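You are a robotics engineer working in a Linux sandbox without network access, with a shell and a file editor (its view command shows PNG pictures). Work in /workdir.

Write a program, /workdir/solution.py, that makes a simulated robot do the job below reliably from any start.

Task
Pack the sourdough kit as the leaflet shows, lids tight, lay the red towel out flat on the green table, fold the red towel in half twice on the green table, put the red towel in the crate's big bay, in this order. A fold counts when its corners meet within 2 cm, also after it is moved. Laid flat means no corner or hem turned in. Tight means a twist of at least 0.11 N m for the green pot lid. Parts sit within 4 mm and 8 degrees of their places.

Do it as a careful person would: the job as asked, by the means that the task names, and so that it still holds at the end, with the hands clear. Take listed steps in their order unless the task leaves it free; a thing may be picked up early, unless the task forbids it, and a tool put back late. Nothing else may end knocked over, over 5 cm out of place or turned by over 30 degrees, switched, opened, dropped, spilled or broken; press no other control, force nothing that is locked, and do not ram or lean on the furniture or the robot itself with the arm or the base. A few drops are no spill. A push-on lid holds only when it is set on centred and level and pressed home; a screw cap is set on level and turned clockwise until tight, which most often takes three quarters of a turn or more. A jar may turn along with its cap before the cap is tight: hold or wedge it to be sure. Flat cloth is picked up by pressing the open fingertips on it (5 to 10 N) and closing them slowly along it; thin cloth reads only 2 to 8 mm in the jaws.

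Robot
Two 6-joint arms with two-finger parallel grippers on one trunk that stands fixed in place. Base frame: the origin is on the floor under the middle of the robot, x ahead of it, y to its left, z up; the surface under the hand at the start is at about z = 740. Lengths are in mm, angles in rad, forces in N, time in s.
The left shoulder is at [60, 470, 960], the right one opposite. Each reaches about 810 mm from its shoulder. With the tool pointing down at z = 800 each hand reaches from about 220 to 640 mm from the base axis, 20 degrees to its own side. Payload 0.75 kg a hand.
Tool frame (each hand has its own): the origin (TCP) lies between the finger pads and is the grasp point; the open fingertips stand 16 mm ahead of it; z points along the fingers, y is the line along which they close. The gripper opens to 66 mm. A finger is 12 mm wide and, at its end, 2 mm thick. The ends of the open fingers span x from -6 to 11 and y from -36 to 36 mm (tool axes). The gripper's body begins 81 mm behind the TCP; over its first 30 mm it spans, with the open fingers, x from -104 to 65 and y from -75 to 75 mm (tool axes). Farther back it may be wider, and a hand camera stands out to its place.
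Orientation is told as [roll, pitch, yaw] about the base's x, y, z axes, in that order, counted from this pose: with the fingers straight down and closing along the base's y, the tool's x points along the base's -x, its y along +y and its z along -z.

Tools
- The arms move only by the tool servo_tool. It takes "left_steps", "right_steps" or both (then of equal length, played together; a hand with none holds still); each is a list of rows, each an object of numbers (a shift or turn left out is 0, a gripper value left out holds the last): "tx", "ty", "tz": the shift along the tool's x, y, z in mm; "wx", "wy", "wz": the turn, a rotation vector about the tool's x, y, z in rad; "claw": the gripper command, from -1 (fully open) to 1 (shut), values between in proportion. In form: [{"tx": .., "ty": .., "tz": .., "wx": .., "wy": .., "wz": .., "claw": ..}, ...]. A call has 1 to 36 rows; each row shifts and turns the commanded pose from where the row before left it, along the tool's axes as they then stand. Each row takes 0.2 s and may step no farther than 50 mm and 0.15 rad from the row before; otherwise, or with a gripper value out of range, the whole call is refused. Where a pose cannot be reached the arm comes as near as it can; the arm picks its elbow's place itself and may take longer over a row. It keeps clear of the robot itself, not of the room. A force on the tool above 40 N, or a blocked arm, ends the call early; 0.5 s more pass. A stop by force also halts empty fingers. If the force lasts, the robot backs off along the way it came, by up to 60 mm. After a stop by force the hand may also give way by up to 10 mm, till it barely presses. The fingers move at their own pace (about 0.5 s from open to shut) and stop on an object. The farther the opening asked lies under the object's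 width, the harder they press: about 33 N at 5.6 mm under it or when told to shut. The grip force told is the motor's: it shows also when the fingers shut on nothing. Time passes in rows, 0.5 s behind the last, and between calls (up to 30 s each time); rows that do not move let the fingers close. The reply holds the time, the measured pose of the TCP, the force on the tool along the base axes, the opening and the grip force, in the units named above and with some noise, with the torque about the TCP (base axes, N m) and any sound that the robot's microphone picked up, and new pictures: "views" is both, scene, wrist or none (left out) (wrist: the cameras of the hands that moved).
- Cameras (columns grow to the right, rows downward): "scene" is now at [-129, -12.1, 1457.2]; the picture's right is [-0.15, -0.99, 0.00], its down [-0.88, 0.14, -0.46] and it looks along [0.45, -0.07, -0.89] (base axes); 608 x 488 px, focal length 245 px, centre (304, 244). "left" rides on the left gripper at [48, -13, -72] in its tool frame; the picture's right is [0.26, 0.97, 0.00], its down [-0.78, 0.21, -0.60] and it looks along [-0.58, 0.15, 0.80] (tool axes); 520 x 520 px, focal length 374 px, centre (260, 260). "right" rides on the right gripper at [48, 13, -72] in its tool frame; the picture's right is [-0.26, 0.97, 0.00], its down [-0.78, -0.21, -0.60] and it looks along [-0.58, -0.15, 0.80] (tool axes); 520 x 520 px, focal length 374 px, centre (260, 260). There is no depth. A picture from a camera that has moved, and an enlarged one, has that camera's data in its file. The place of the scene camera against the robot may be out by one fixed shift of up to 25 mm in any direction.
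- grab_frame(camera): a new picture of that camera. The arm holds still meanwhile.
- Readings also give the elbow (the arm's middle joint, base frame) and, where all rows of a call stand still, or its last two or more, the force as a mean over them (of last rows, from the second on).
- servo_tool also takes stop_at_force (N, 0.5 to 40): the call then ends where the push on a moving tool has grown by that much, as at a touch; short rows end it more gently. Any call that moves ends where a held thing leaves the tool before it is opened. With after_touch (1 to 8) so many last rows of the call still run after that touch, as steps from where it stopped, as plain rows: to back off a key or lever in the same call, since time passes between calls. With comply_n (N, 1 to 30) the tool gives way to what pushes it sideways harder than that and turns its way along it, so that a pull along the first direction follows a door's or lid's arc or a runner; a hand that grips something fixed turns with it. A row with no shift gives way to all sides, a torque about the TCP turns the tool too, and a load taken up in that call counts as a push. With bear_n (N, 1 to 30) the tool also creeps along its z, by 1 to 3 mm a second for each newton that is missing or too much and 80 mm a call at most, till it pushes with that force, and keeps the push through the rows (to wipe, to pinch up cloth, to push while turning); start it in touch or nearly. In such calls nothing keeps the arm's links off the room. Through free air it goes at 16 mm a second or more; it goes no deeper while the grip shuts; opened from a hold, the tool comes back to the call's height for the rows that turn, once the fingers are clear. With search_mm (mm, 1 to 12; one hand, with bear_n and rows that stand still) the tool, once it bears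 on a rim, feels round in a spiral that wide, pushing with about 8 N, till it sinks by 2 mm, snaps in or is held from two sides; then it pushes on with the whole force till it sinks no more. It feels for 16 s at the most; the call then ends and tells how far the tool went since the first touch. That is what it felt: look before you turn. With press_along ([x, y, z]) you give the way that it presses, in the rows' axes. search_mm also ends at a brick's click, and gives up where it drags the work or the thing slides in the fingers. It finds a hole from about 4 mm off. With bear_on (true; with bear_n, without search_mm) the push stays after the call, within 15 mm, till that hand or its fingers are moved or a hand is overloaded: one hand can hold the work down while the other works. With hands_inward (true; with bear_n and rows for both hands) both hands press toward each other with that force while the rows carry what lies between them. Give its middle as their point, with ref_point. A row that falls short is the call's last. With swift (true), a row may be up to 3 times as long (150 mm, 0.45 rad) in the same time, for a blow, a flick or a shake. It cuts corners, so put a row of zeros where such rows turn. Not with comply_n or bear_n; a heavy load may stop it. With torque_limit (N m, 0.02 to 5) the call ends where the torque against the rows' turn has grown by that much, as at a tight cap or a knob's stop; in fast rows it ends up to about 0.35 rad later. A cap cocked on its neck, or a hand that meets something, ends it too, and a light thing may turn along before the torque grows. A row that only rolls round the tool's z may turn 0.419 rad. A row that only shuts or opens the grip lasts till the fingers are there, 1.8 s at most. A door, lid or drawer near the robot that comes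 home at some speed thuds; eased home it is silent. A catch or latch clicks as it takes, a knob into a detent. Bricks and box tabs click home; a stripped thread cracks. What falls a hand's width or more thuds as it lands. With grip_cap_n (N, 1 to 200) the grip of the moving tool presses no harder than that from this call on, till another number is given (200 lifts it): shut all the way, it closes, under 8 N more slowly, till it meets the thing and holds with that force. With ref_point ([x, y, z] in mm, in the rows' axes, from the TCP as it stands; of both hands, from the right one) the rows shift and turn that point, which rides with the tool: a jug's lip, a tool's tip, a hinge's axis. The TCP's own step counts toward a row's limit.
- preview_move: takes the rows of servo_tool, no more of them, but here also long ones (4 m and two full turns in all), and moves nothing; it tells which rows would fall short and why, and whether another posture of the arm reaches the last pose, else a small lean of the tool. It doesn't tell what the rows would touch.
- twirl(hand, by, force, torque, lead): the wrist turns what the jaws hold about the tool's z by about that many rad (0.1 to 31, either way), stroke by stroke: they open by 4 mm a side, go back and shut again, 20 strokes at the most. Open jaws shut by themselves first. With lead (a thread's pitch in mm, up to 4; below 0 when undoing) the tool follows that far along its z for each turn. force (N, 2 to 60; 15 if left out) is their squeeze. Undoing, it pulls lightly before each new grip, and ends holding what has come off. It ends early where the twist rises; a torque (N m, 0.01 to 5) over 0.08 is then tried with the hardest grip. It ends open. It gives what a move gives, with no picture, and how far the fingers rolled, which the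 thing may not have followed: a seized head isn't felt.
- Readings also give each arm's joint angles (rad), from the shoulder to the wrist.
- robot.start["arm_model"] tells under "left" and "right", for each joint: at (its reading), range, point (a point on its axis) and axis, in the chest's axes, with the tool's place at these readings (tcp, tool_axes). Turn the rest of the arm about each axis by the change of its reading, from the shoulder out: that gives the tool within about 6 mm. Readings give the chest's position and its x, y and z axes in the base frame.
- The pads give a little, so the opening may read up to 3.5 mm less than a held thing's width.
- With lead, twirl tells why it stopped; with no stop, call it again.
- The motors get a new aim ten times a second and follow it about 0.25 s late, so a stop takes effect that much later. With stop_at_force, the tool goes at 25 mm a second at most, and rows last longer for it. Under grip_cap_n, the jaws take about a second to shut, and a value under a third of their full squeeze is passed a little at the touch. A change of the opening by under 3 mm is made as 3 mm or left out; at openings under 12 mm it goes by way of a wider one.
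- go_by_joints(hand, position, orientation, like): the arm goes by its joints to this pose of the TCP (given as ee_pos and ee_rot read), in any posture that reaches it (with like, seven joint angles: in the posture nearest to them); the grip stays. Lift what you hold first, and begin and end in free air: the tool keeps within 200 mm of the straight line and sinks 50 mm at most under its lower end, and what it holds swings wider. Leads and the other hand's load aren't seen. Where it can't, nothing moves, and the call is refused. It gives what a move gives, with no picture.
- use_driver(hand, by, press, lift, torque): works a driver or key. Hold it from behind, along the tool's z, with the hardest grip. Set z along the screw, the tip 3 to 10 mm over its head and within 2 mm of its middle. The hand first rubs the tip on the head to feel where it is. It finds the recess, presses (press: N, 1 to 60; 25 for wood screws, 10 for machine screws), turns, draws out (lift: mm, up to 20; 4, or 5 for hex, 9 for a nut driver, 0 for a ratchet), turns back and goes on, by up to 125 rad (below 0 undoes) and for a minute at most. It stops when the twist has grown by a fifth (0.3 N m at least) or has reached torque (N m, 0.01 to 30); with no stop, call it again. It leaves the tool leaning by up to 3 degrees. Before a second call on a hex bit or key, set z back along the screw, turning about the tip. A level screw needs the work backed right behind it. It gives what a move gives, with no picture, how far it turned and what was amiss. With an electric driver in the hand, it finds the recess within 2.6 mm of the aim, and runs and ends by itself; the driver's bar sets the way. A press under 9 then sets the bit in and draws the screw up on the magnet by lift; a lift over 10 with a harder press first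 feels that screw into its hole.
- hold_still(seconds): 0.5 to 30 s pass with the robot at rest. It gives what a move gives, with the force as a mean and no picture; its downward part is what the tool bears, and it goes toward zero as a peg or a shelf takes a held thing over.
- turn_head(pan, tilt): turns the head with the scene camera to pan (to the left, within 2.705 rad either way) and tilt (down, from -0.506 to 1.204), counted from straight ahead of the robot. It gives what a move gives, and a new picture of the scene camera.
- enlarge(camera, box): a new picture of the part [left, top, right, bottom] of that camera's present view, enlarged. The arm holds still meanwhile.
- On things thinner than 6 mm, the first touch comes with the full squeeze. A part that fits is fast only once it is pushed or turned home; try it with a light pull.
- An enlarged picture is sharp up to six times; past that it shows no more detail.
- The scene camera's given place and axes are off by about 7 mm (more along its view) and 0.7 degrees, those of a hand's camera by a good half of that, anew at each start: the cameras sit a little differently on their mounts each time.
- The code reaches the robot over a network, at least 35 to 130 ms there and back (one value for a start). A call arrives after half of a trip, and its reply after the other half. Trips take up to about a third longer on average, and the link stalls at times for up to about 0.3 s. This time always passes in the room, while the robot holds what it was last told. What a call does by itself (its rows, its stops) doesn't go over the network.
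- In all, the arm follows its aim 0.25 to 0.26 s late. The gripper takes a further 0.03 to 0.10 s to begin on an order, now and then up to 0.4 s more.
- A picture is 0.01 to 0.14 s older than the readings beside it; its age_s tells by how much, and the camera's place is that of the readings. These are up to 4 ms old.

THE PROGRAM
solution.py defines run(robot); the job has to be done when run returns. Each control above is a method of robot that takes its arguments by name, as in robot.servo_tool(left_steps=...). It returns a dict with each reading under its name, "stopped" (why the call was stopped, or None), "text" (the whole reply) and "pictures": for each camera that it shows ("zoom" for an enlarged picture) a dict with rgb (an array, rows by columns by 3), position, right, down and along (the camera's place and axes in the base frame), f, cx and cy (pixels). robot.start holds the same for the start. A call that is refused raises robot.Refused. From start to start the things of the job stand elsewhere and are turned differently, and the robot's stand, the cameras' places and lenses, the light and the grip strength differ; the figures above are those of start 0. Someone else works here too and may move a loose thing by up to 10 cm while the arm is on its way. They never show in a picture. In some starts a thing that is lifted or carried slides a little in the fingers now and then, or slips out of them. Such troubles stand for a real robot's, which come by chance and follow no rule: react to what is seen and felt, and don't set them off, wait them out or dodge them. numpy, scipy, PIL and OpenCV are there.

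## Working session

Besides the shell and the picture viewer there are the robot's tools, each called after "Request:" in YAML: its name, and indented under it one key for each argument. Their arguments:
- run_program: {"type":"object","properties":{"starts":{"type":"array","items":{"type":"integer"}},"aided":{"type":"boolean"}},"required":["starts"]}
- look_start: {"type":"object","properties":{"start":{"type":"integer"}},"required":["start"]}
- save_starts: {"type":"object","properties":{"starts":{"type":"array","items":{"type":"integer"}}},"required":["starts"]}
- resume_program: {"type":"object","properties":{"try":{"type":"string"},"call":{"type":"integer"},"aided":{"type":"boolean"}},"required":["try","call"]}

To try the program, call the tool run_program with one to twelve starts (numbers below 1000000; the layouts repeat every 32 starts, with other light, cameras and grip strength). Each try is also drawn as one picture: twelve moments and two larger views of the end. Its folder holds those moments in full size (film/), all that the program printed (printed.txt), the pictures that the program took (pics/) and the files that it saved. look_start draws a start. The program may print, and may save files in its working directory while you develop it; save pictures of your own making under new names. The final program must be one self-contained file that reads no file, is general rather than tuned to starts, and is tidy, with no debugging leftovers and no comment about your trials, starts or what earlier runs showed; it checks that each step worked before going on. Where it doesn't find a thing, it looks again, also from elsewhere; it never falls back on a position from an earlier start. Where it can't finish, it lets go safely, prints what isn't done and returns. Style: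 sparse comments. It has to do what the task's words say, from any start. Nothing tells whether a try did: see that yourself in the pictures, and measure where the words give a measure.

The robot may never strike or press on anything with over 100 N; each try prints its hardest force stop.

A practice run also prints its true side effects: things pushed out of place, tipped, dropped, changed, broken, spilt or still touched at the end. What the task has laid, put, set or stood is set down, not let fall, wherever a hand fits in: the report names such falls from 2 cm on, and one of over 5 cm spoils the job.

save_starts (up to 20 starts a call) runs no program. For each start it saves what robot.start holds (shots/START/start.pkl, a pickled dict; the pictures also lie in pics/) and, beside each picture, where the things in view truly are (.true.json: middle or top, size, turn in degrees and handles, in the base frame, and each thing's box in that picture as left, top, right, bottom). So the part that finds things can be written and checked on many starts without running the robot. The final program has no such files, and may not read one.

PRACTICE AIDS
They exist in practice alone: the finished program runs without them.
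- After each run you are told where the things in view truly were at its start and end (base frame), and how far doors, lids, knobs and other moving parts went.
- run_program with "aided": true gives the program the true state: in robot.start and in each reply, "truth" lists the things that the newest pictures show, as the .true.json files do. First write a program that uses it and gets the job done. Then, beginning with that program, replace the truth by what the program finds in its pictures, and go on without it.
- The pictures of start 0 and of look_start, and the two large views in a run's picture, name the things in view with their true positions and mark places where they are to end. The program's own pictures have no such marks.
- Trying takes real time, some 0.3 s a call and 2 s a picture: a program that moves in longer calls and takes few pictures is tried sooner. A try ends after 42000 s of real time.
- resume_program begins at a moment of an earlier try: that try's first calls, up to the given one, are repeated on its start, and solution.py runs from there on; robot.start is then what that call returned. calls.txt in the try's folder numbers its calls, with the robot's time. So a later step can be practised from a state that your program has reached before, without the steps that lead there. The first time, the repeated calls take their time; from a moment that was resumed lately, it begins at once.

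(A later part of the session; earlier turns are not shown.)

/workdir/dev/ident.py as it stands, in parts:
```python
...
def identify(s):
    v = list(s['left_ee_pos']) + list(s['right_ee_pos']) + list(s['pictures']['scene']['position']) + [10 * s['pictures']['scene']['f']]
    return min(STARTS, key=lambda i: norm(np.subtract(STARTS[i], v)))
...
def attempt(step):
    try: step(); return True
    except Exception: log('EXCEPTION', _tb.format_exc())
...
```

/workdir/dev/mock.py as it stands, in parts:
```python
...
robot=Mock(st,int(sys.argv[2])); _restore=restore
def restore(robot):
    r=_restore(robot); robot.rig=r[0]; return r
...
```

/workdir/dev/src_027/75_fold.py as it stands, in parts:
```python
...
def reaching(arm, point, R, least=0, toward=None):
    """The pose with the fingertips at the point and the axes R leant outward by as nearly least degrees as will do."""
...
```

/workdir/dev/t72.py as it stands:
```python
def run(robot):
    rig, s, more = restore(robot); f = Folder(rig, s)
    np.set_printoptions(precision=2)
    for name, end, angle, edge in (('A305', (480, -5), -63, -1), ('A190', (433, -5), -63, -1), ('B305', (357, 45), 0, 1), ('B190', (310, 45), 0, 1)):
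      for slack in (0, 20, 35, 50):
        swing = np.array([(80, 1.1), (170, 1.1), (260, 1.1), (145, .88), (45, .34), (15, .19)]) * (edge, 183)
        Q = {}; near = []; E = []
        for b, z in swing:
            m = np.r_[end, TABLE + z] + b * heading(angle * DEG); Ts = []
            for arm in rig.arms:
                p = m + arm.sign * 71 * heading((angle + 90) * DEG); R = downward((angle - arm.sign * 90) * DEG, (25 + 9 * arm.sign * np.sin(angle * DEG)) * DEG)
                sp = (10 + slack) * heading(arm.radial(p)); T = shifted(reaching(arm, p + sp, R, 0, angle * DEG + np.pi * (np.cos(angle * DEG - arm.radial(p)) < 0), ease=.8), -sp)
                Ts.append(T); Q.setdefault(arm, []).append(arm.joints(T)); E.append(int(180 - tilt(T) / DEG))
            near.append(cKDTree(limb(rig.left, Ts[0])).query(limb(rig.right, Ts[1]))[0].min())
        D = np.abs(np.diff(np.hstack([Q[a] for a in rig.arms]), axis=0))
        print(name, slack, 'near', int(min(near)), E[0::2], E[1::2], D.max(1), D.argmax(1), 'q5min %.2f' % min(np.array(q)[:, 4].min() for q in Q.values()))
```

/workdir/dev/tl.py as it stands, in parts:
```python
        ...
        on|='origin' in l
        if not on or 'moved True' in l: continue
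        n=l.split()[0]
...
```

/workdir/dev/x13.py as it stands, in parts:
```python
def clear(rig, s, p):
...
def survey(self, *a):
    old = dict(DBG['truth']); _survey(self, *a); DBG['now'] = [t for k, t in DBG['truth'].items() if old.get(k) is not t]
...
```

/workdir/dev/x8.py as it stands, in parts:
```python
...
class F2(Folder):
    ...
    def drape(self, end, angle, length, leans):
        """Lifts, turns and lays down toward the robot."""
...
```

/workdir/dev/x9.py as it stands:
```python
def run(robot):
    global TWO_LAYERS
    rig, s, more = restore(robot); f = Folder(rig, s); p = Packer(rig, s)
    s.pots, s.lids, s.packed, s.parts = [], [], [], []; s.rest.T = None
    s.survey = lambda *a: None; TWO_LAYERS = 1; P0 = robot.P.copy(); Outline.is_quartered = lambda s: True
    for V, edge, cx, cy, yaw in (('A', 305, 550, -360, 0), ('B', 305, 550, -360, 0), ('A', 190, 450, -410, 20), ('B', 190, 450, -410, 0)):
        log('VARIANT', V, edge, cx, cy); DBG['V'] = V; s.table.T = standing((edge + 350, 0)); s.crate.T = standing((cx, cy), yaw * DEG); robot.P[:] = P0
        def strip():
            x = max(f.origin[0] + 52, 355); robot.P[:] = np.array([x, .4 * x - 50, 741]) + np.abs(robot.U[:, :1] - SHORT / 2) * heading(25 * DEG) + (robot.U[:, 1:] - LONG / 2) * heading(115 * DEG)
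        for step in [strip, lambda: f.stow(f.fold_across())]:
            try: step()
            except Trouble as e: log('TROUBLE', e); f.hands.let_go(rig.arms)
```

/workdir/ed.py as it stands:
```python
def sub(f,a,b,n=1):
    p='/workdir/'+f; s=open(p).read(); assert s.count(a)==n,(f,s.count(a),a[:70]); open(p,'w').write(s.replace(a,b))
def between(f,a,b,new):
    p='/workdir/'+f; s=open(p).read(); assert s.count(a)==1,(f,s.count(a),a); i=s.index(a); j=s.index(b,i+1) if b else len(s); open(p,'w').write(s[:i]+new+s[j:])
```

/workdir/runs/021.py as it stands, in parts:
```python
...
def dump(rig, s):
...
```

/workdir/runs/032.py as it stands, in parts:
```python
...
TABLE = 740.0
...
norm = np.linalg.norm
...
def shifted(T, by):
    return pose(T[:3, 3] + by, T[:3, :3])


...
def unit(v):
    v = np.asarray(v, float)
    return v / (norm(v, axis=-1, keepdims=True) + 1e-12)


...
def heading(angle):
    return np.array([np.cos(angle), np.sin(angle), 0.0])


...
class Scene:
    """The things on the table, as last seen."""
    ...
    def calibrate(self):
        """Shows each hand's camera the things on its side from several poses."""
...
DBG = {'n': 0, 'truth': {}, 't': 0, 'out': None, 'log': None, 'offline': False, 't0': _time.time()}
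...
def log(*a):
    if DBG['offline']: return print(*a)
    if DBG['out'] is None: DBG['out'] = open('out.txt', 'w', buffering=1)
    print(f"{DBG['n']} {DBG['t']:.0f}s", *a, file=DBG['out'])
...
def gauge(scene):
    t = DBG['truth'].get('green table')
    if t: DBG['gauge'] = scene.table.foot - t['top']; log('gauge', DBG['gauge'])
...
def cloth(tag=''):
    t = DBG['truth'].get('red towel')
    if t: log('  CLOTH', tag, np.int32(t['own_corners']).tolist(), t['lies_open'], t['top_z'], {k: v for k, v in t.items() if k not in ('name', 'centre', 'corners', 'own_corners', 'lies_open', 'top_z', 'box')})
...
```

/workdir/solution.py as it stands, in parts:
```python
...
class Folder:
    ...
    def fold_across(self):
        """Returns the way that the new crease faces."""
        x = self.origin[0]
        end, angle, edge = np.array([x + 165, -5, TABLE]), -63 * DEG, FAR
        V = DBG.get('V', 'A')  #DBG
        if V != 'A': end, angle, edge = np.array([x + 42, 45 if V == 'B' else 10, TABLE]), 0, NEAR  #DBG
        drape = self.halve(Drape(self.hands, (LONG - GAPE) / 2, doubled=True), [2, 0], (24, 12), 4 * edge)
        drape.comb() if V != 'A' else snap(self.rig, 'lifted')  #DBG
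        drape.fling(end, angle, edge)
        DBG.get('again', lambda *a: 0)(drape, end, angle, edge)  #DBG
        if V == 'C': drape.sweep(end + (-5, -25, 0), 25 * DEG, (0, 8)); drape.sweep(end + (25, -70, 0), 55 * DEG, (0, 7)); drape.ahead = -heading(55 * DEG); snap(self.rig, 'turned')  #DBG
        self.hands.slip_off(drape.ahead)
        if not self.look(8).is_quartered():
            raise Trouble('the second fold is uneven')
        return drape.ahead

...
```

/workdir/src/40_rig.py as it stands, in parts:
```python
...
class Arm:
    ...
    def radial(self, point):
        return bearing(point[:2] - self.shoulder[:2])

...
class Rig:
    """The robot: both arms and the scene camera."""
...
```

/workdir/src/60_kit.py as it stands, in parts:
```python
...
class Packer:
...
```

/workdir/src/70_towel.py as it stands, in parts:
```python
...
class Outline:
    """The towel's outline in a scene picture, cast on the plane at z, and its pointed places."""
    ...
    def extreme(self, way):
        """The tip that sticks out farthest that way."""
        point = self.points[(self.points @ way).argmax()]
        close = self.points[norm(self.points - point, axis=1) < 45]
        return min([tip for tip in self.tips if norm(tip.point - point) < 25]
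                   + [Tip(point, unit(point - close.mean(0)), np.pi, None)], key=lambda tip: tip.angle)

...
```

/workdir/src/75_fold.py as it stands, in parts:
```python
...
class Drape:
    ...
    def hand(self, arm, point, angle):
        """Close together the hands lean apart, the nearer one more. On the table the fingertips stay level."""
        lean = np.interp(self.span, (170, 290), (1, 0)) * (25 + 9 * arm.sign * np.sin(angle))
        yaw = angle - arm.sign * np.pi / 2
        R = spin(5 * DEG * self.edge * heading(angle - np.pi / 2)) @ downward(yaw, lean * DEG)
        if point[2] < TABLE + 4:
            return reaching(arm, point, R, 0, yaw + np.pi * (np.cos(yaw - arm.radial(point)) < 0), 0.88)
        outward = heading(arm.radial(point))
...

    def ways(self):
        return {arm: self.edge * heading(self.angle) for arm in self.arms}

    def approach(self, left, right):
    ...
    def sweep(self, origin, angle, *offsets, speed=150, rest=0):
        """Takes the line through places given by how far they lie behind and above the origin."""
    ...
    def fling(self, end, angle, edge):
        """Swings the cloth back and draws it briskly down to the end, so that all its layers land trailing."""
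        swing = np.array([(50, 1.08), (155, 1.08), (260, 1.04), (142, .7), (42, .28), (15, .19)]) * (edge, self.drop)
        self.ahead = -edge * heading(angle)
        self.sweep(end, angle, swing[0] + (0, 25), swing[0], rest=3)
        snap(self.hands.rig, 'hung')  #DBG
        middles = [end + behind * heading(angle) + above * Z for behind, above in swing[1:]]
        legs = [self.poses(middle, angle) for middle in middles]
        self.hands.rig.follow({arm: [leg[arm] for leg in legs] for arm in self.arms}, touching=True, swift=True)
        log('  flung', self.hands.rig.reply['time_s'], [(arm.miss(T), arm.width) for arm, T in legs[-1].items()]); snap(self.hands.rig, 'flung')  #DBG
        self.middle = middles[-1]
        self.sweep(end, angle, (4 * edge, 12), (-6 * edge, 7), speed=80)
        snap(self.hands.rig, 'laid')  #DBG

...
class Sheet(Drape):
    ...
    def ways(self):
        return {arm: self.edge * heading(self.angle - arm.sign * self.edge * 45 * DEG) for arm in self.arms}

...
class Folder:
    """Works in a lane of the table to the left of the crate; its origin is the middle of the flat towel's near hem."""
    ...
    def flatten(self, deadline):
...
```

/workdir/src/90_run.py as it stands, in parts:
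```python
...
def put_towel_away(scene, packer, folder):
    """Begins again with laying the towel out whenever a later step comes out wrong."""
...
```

```bash
cd /workdir && python3 - <<'E'
from ed import *
f='src/75_fold.py'
between(f,"        outward = heading(arm.radial(point))","\n    def ways(self):\n        return {arm: self.edge * heading(self.angle) for","""        outward = heading(arm.radial(point))
        spare = (10 + 20 * (self.ahead.any() if point[2] > TABLE + 80 else max(self.ahead @ outward, 0))) * outward
        toward = angle + np.pi * (heading(angle) @ outward < 0) if self.ahead.any() else None
        return shifted(reaching(arm, point + spare, R, 0, toward, 0.8), -spare)
""")
sub(f,"[(80, 1.1), (170, 1.1), (260, 1.1), (145, .88), (45, .34), (15, .19)]","[(50, 1.08), (155, 1.08), (260, 1.04), (142, .7), (42, .28), (15, .19)]")
s=open('/workdir/'+f).read()
s=''.join(l for l in s.splitlines(True) if "if V == 'C'" not in l).replace("45 if V == 'B' else 10","40")
open('/workdir/'+f,'w').write(s)
sub('dev/x9.py',"(('A', 305, 550, -360, 0), ('B', 305, 550, -360, 0), ('C', 305, 460, -410, 0), ('A', 190, 450, -410, 20), ('B', 190, 450, -410, 0), ('C', 190, 550, -360, -9))","(('A', 305, 550, -360, 0), ('B', 305, 550, -360, 0), ('A', 190, 450, -410, 20), ('B', 190, 450, -410, 0))")
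E
cat > dev/x15.py <<'E'
def quarter():
    C = np.array(DBG['truth']['red towel']['own_corners']); return max(norm(a - b) for a in C for b in C)
def again(drape, end, angle, edge):
    log('GAP laid', DBG['V'], '%.0f' % quarter())
    if 20 < quarter() < 70:
        drape.sweep(end, angle, (40 * edge, 100)); drape.fling(end, angle, edge); log('GAP again', DBG['V'], '%.0f' % quarter())
_quartered = Outline.is_quartered
def is_quartered(self):
    log('GAP seen', DBG['V'], '%.0f' % quarter(), _quartered(self)); return quarter() < 60
Outline.is_quartered = is_quartered
_across = Folder.fold_across
def fold_across(self):
    DBG['V'] = 'AB'[DBG['V'] == 'A']; log('FOLD2', DBG['V'], 'real %.0f' % (_time.time() - DBG['t0'])); return _across(self)
Folder.fold_across = fold_across
def run(robot):
    _pickle.dump(robot.start, open('start.pkl', 'wb'))
    rig = Rig(robot); s = Scene(rig); p, f = Packer(rig, s), Folder(rig, s)
    DBG.update(cap=85 * 60, again=again, V='AB'[identify(robot.start) % 2]); real = lambda: _time.time() - DBG['t0']
    try:
        s.survey(); gauge(s); s.calibrate(); attempt(lambda: clear(rig, s, p))
        for k in range(3):
            log('TOWEL', attempt(lambda: put_towel_away(s, p, f)), 'real %.0f' % real())
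            s.survey(); cloth('END')
            if real() > DBG['cap'] - 1200: break
    except Cap: log('CAP')
E
export OMP_NUM_THREADS=1; python3 dev/mock.py runs/021_start10/ck_0172_flat.pkl 0 dev/x9.py 2>&1 | sed -E "s/array\([^)]*\), //g; s/, \[0, 0, 0\]//g; s/'//g; s/  */ /g; s/(left|right), [0-9.]*, //g; s/moved True//; s/strain//" | grep -vE "look|flung|TROUBLE the towel does|near [23][0-9] +\[0\.?[0-6]?[0-9]? +0\.?[0-6]?[0-9]? ?\]" | cut -c1-60 | tr '\n' '|' | sed 's/VARIANT/\n/g'
cat > dev/t74.py <<'E'
def run(robot):
    rig, s, more = restore(robot); f = Folder(rig, s); p = Packer(rig, s)
    s.pots, s.lids, s.packed, s.parts = [], [], [], []; s.rest.T = None; s.survey = lambda *a: None
    k=[0]
    def he(self, hold):
        k[0]+=1
        return self.extreme(-X)._replace(hem=X, out=unit([-1,1,0])) if k[0]%3 else None
    Outline.hem_end=he
    try: f.flatten(robot.t + 130)
    except Trouble as e: log('TROUBLE', e)
E
echo; python3 dev/mock.py runs/021_start10/ck_0172_flat.pkl 3 dev/t74.py 2>&1 | grep -E "REGRIP|TROUBLE|Error|line|span" | head -20; python3 build.py dev/ident.py dev/x13.py dev/x15.py; cp -r src runs/src_035
```

```text
RESUME mock 0|
 A 305 550 -360|  [(16), (33)]|pinch left [501.56 164.56 742. ] lean 17 [-10.03 5.47 0.01] |pinch right [374.96 105.23 742. ] lean 33 [ -6.15 -16.28 0.0|  [(14), (39)]|  [(32), (33)]| near 45  [1.16 0.51]|  [(50), (33)]| near 67  [1.14 0.54]| near 74  [1.06 0.5 ]| near 67  [0.97 0.63]| near 67  [1.01 0.43]| near 67  [0.9 0.17]| near 118  [0.85 0. ]|pinch right [451.32 10.63 742. ] lean 11 [-4.28 -4.92 0. ] 2|  [(12)]|  [(7)]|
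 B 305 550 -360|  [(16), (33)]|pinch left [504.95 157.32 742. ] lean 17 [-9.63 5.85 0.01] 2|pinch right [378.35 97.99 742. ] lean 33 [ -6.74 -16.33 0.04|  [(14), (38)]|  [(25), (25)]|  [(25), (25)]|  [(25), (25)]| near 469  [0. 0.75]|pinch right [385.62 47.56 742. ] lean 8 [-2.7 -5.49 0. ] 2.5| near 463  [0. 0.78]|  [(10)]|  [(7)]|
 A 190 450 -410|  [(16), (33)]|pinch left [489.95 159.65 742. ] lean 17 [-9.96 5.63 0.02] 2|pinch right [362.97 100.55 742. ] lean 33 [ -5.86 -16.08 0.0|  [(14), (36)]|  [(24), (33)]|  [(30), (33)]| near 40  [0.55 0.62]| near 40  [0. 0.43]|pinch right [413.15 18.83 742. ] lean 8 [-3.95 -4.65 0. ] 2.|  [(7)]|  [(7)]|
 B 190 450 -410|  [(16), (33)]|pinch left [493.15 152.4 742. ] lean 17 [-9.52 6. 0.01] 2.5 |pinch right [366.26 93.16 742. ] lean 33 [ -6.46 -16.29 0.04|  [(14), (36)]|  [(25), (25)]|  [(25), (25)]|  [(25), (25)]| near 31  [0.75 0.42]|pinch right [335.92 48.08 742. ] lean 8 [-2.07 -5.6 0.01] 2.|  [(7)]|  [(7)]|time 283.79999999999455|
REGRIP left False [999]
span 479.1880700208889 468.8111041902535
REGRIP left True [19]
TROUBLE the fingers miss the towel
TROUBLE the towel does not lie flat
```

```bash
cd /workdir && ls && wc -l src/* && cat build.py && cat dev/x13.py dev/x15.py
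```

```text
both.sh
build.py
camerr.py
ck.py
dev
ed.py
lay.py
mont.py
pick.py
pick2.py
pics
pics.sh
runs
seg.sh
shots
solution.py
src
start0
strip.py
sv
v
    95 src/10_geom.py
   397 src/20_view.py
    40 src/30_kin.py
   271 src/40_rig.py
   340 src/50_scene.py
    88 src/55_plan.py
   529 src/60_kit.py
   142 src/70_towel.py
   588 src/75_fold.py
    53 src/90_run.py
  2543 total
import sys,glob,re
# build.py [final] [extra files...]
args=sys.argv[1:]; final='final' in args; extra=[a for a in args if a.endswith('.py')]
out=next((a[2:] for a in args if a.startswith('o=')),'solution.py')
parts=[open(f).read().rstrip('\n') for f in sorted(glob.glob('/workdir/src/*.py'))]
s='\n\n\n'.join(parts)+'\n'
if final: s=''.join(l for l in s.splitlines(True) if '#DBG' not in l)
else: s+='\n\n'+open('/workdir/dev/dbg.py').read()+''.join('\n\n'+open(f).read() for f in extra)
open(out,'w').write(s); compile(s,out,'exec')
def clear(rig, s, p):
    for _ in range(2):
        for part in sorted([t for t in s.parts if t.T is not None], key=lambda t: -t.height) + [s.rest]:
            if part.T is None or part.foot[1] > 520: continue
            cost, hold, arm = min(((*p.transfer(p.relief(part), arm, part, part.T), arm) for arm in rig.arms), key=lambda o: o[0] + 40 * (o[2] is rig.right))
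            if hold is None: log('CLEAR cannot', part.name); continue
            T = p.relief(part).best_pose(arm, part, part.T, hold, 22)[1]
            arm.grip(part.girth(hold) + 22)
            rig.follow({arm: Relief(s).route(arm, shifted(T, 45 * Z)) + arm.path(T, 90, shifted(T, 45 * Z))})
            arm.grip(0); log('CLEAR', part.name, arm.side, arm.width, 'real %.0f' % (_time.time() - DBG['t0']))
            spot = np.array([340, s.table.foot[1] + arm.sign * 680, TABLE + 150])
            arm.go(shifted(T, 130 * Z), reaching(arm, spot, downward(arm.radial(spot))), speed=240)
            arm.grip(OPEN); part.T = None
        s.survey()
        left = [t for t in DBG['now'] if t['name'] in list(TRUE_NAMES.values())[1:] + ['scraper rest'] and t['centre'][2] > 700 and t['centre'][1] < 520]
        log('CLEAR left', [(t['name'], t['centre']) for t in left])
        if not left: break
        for part in s.parts:
            if TRUE_NAMES[part.name] not in [t['name'] for t in left]: part.T = None
    s.parts, s.pots, s.lids, s.packed, s.rest.T, s.scraper.was_held, p.set_rest_aside = [], [], [], [s.brush, s.scraper], None, True, lambda: None
_survey = Scene.survey
def survey(self, *a):
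    old = dict(DBG['truth']); _survey(self, *a); DBG['now'] = [t for k, t in DBG['truth'].items() if old.get(k) is not t]
Scene.survey = survey
def quarter():
    C = np.array(DBG['truth']['red towel']['own_corners']); return max(norm(a - b) for a in C for b in C)
def again(drape, end, angle, edge):
    log('GAP laid', DBG['V'], '%.0f' % quarter())
    if 20 < quarter() < 70:
        drape.sweep(end, angle, (40 * edge, 100)); drape.fling(end, angle, edge); log('GAP again', DBG['V'], '%.0f' % quarter())
_quartered = Outline.is_quartered
def is_quartered(self):
    log('GAP seen', DBG['V'], '%.0f' % quarter(), _quartered(self)); return quarter() < 60
Outline.is_quartered = is_quartered
_across = Folder.fold_across
def fold_across(self):
    DBG['V'] = 'AB'[DBG['V'] == 'A']; log('FOLD2', DBG['V'], 'real %.0f' % (_time.time() - DBG['t0'])); return _across(self)
Folder.fold_across = fold_across
def run(robot):
    _pickle.dump(robot.start, open('start.pkl', 'wb'))
    rig = Rig(robot); s = Scene(rig); p, f = Packer(rig, s), Folder(rig, s)
    DBG.update(cap=85 * 60, again=again, V='AB'[identify(robot.start) % 2]); real = lambda: _time.time() - DBG['t0']
    try:
        s.survey(); gauge(s); s.calibrate(); attempt(lambda: clear(rig, s, p))
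        for k in range(3):
            log('TOWEL', attempt(lambda: put_towel_away(s, p, f)), 'real %.0f' % real())
            s.survey(); cloth('END')
            if real() > DBG['cap'] - 1200: break
    except Cap: log('CAP')
```

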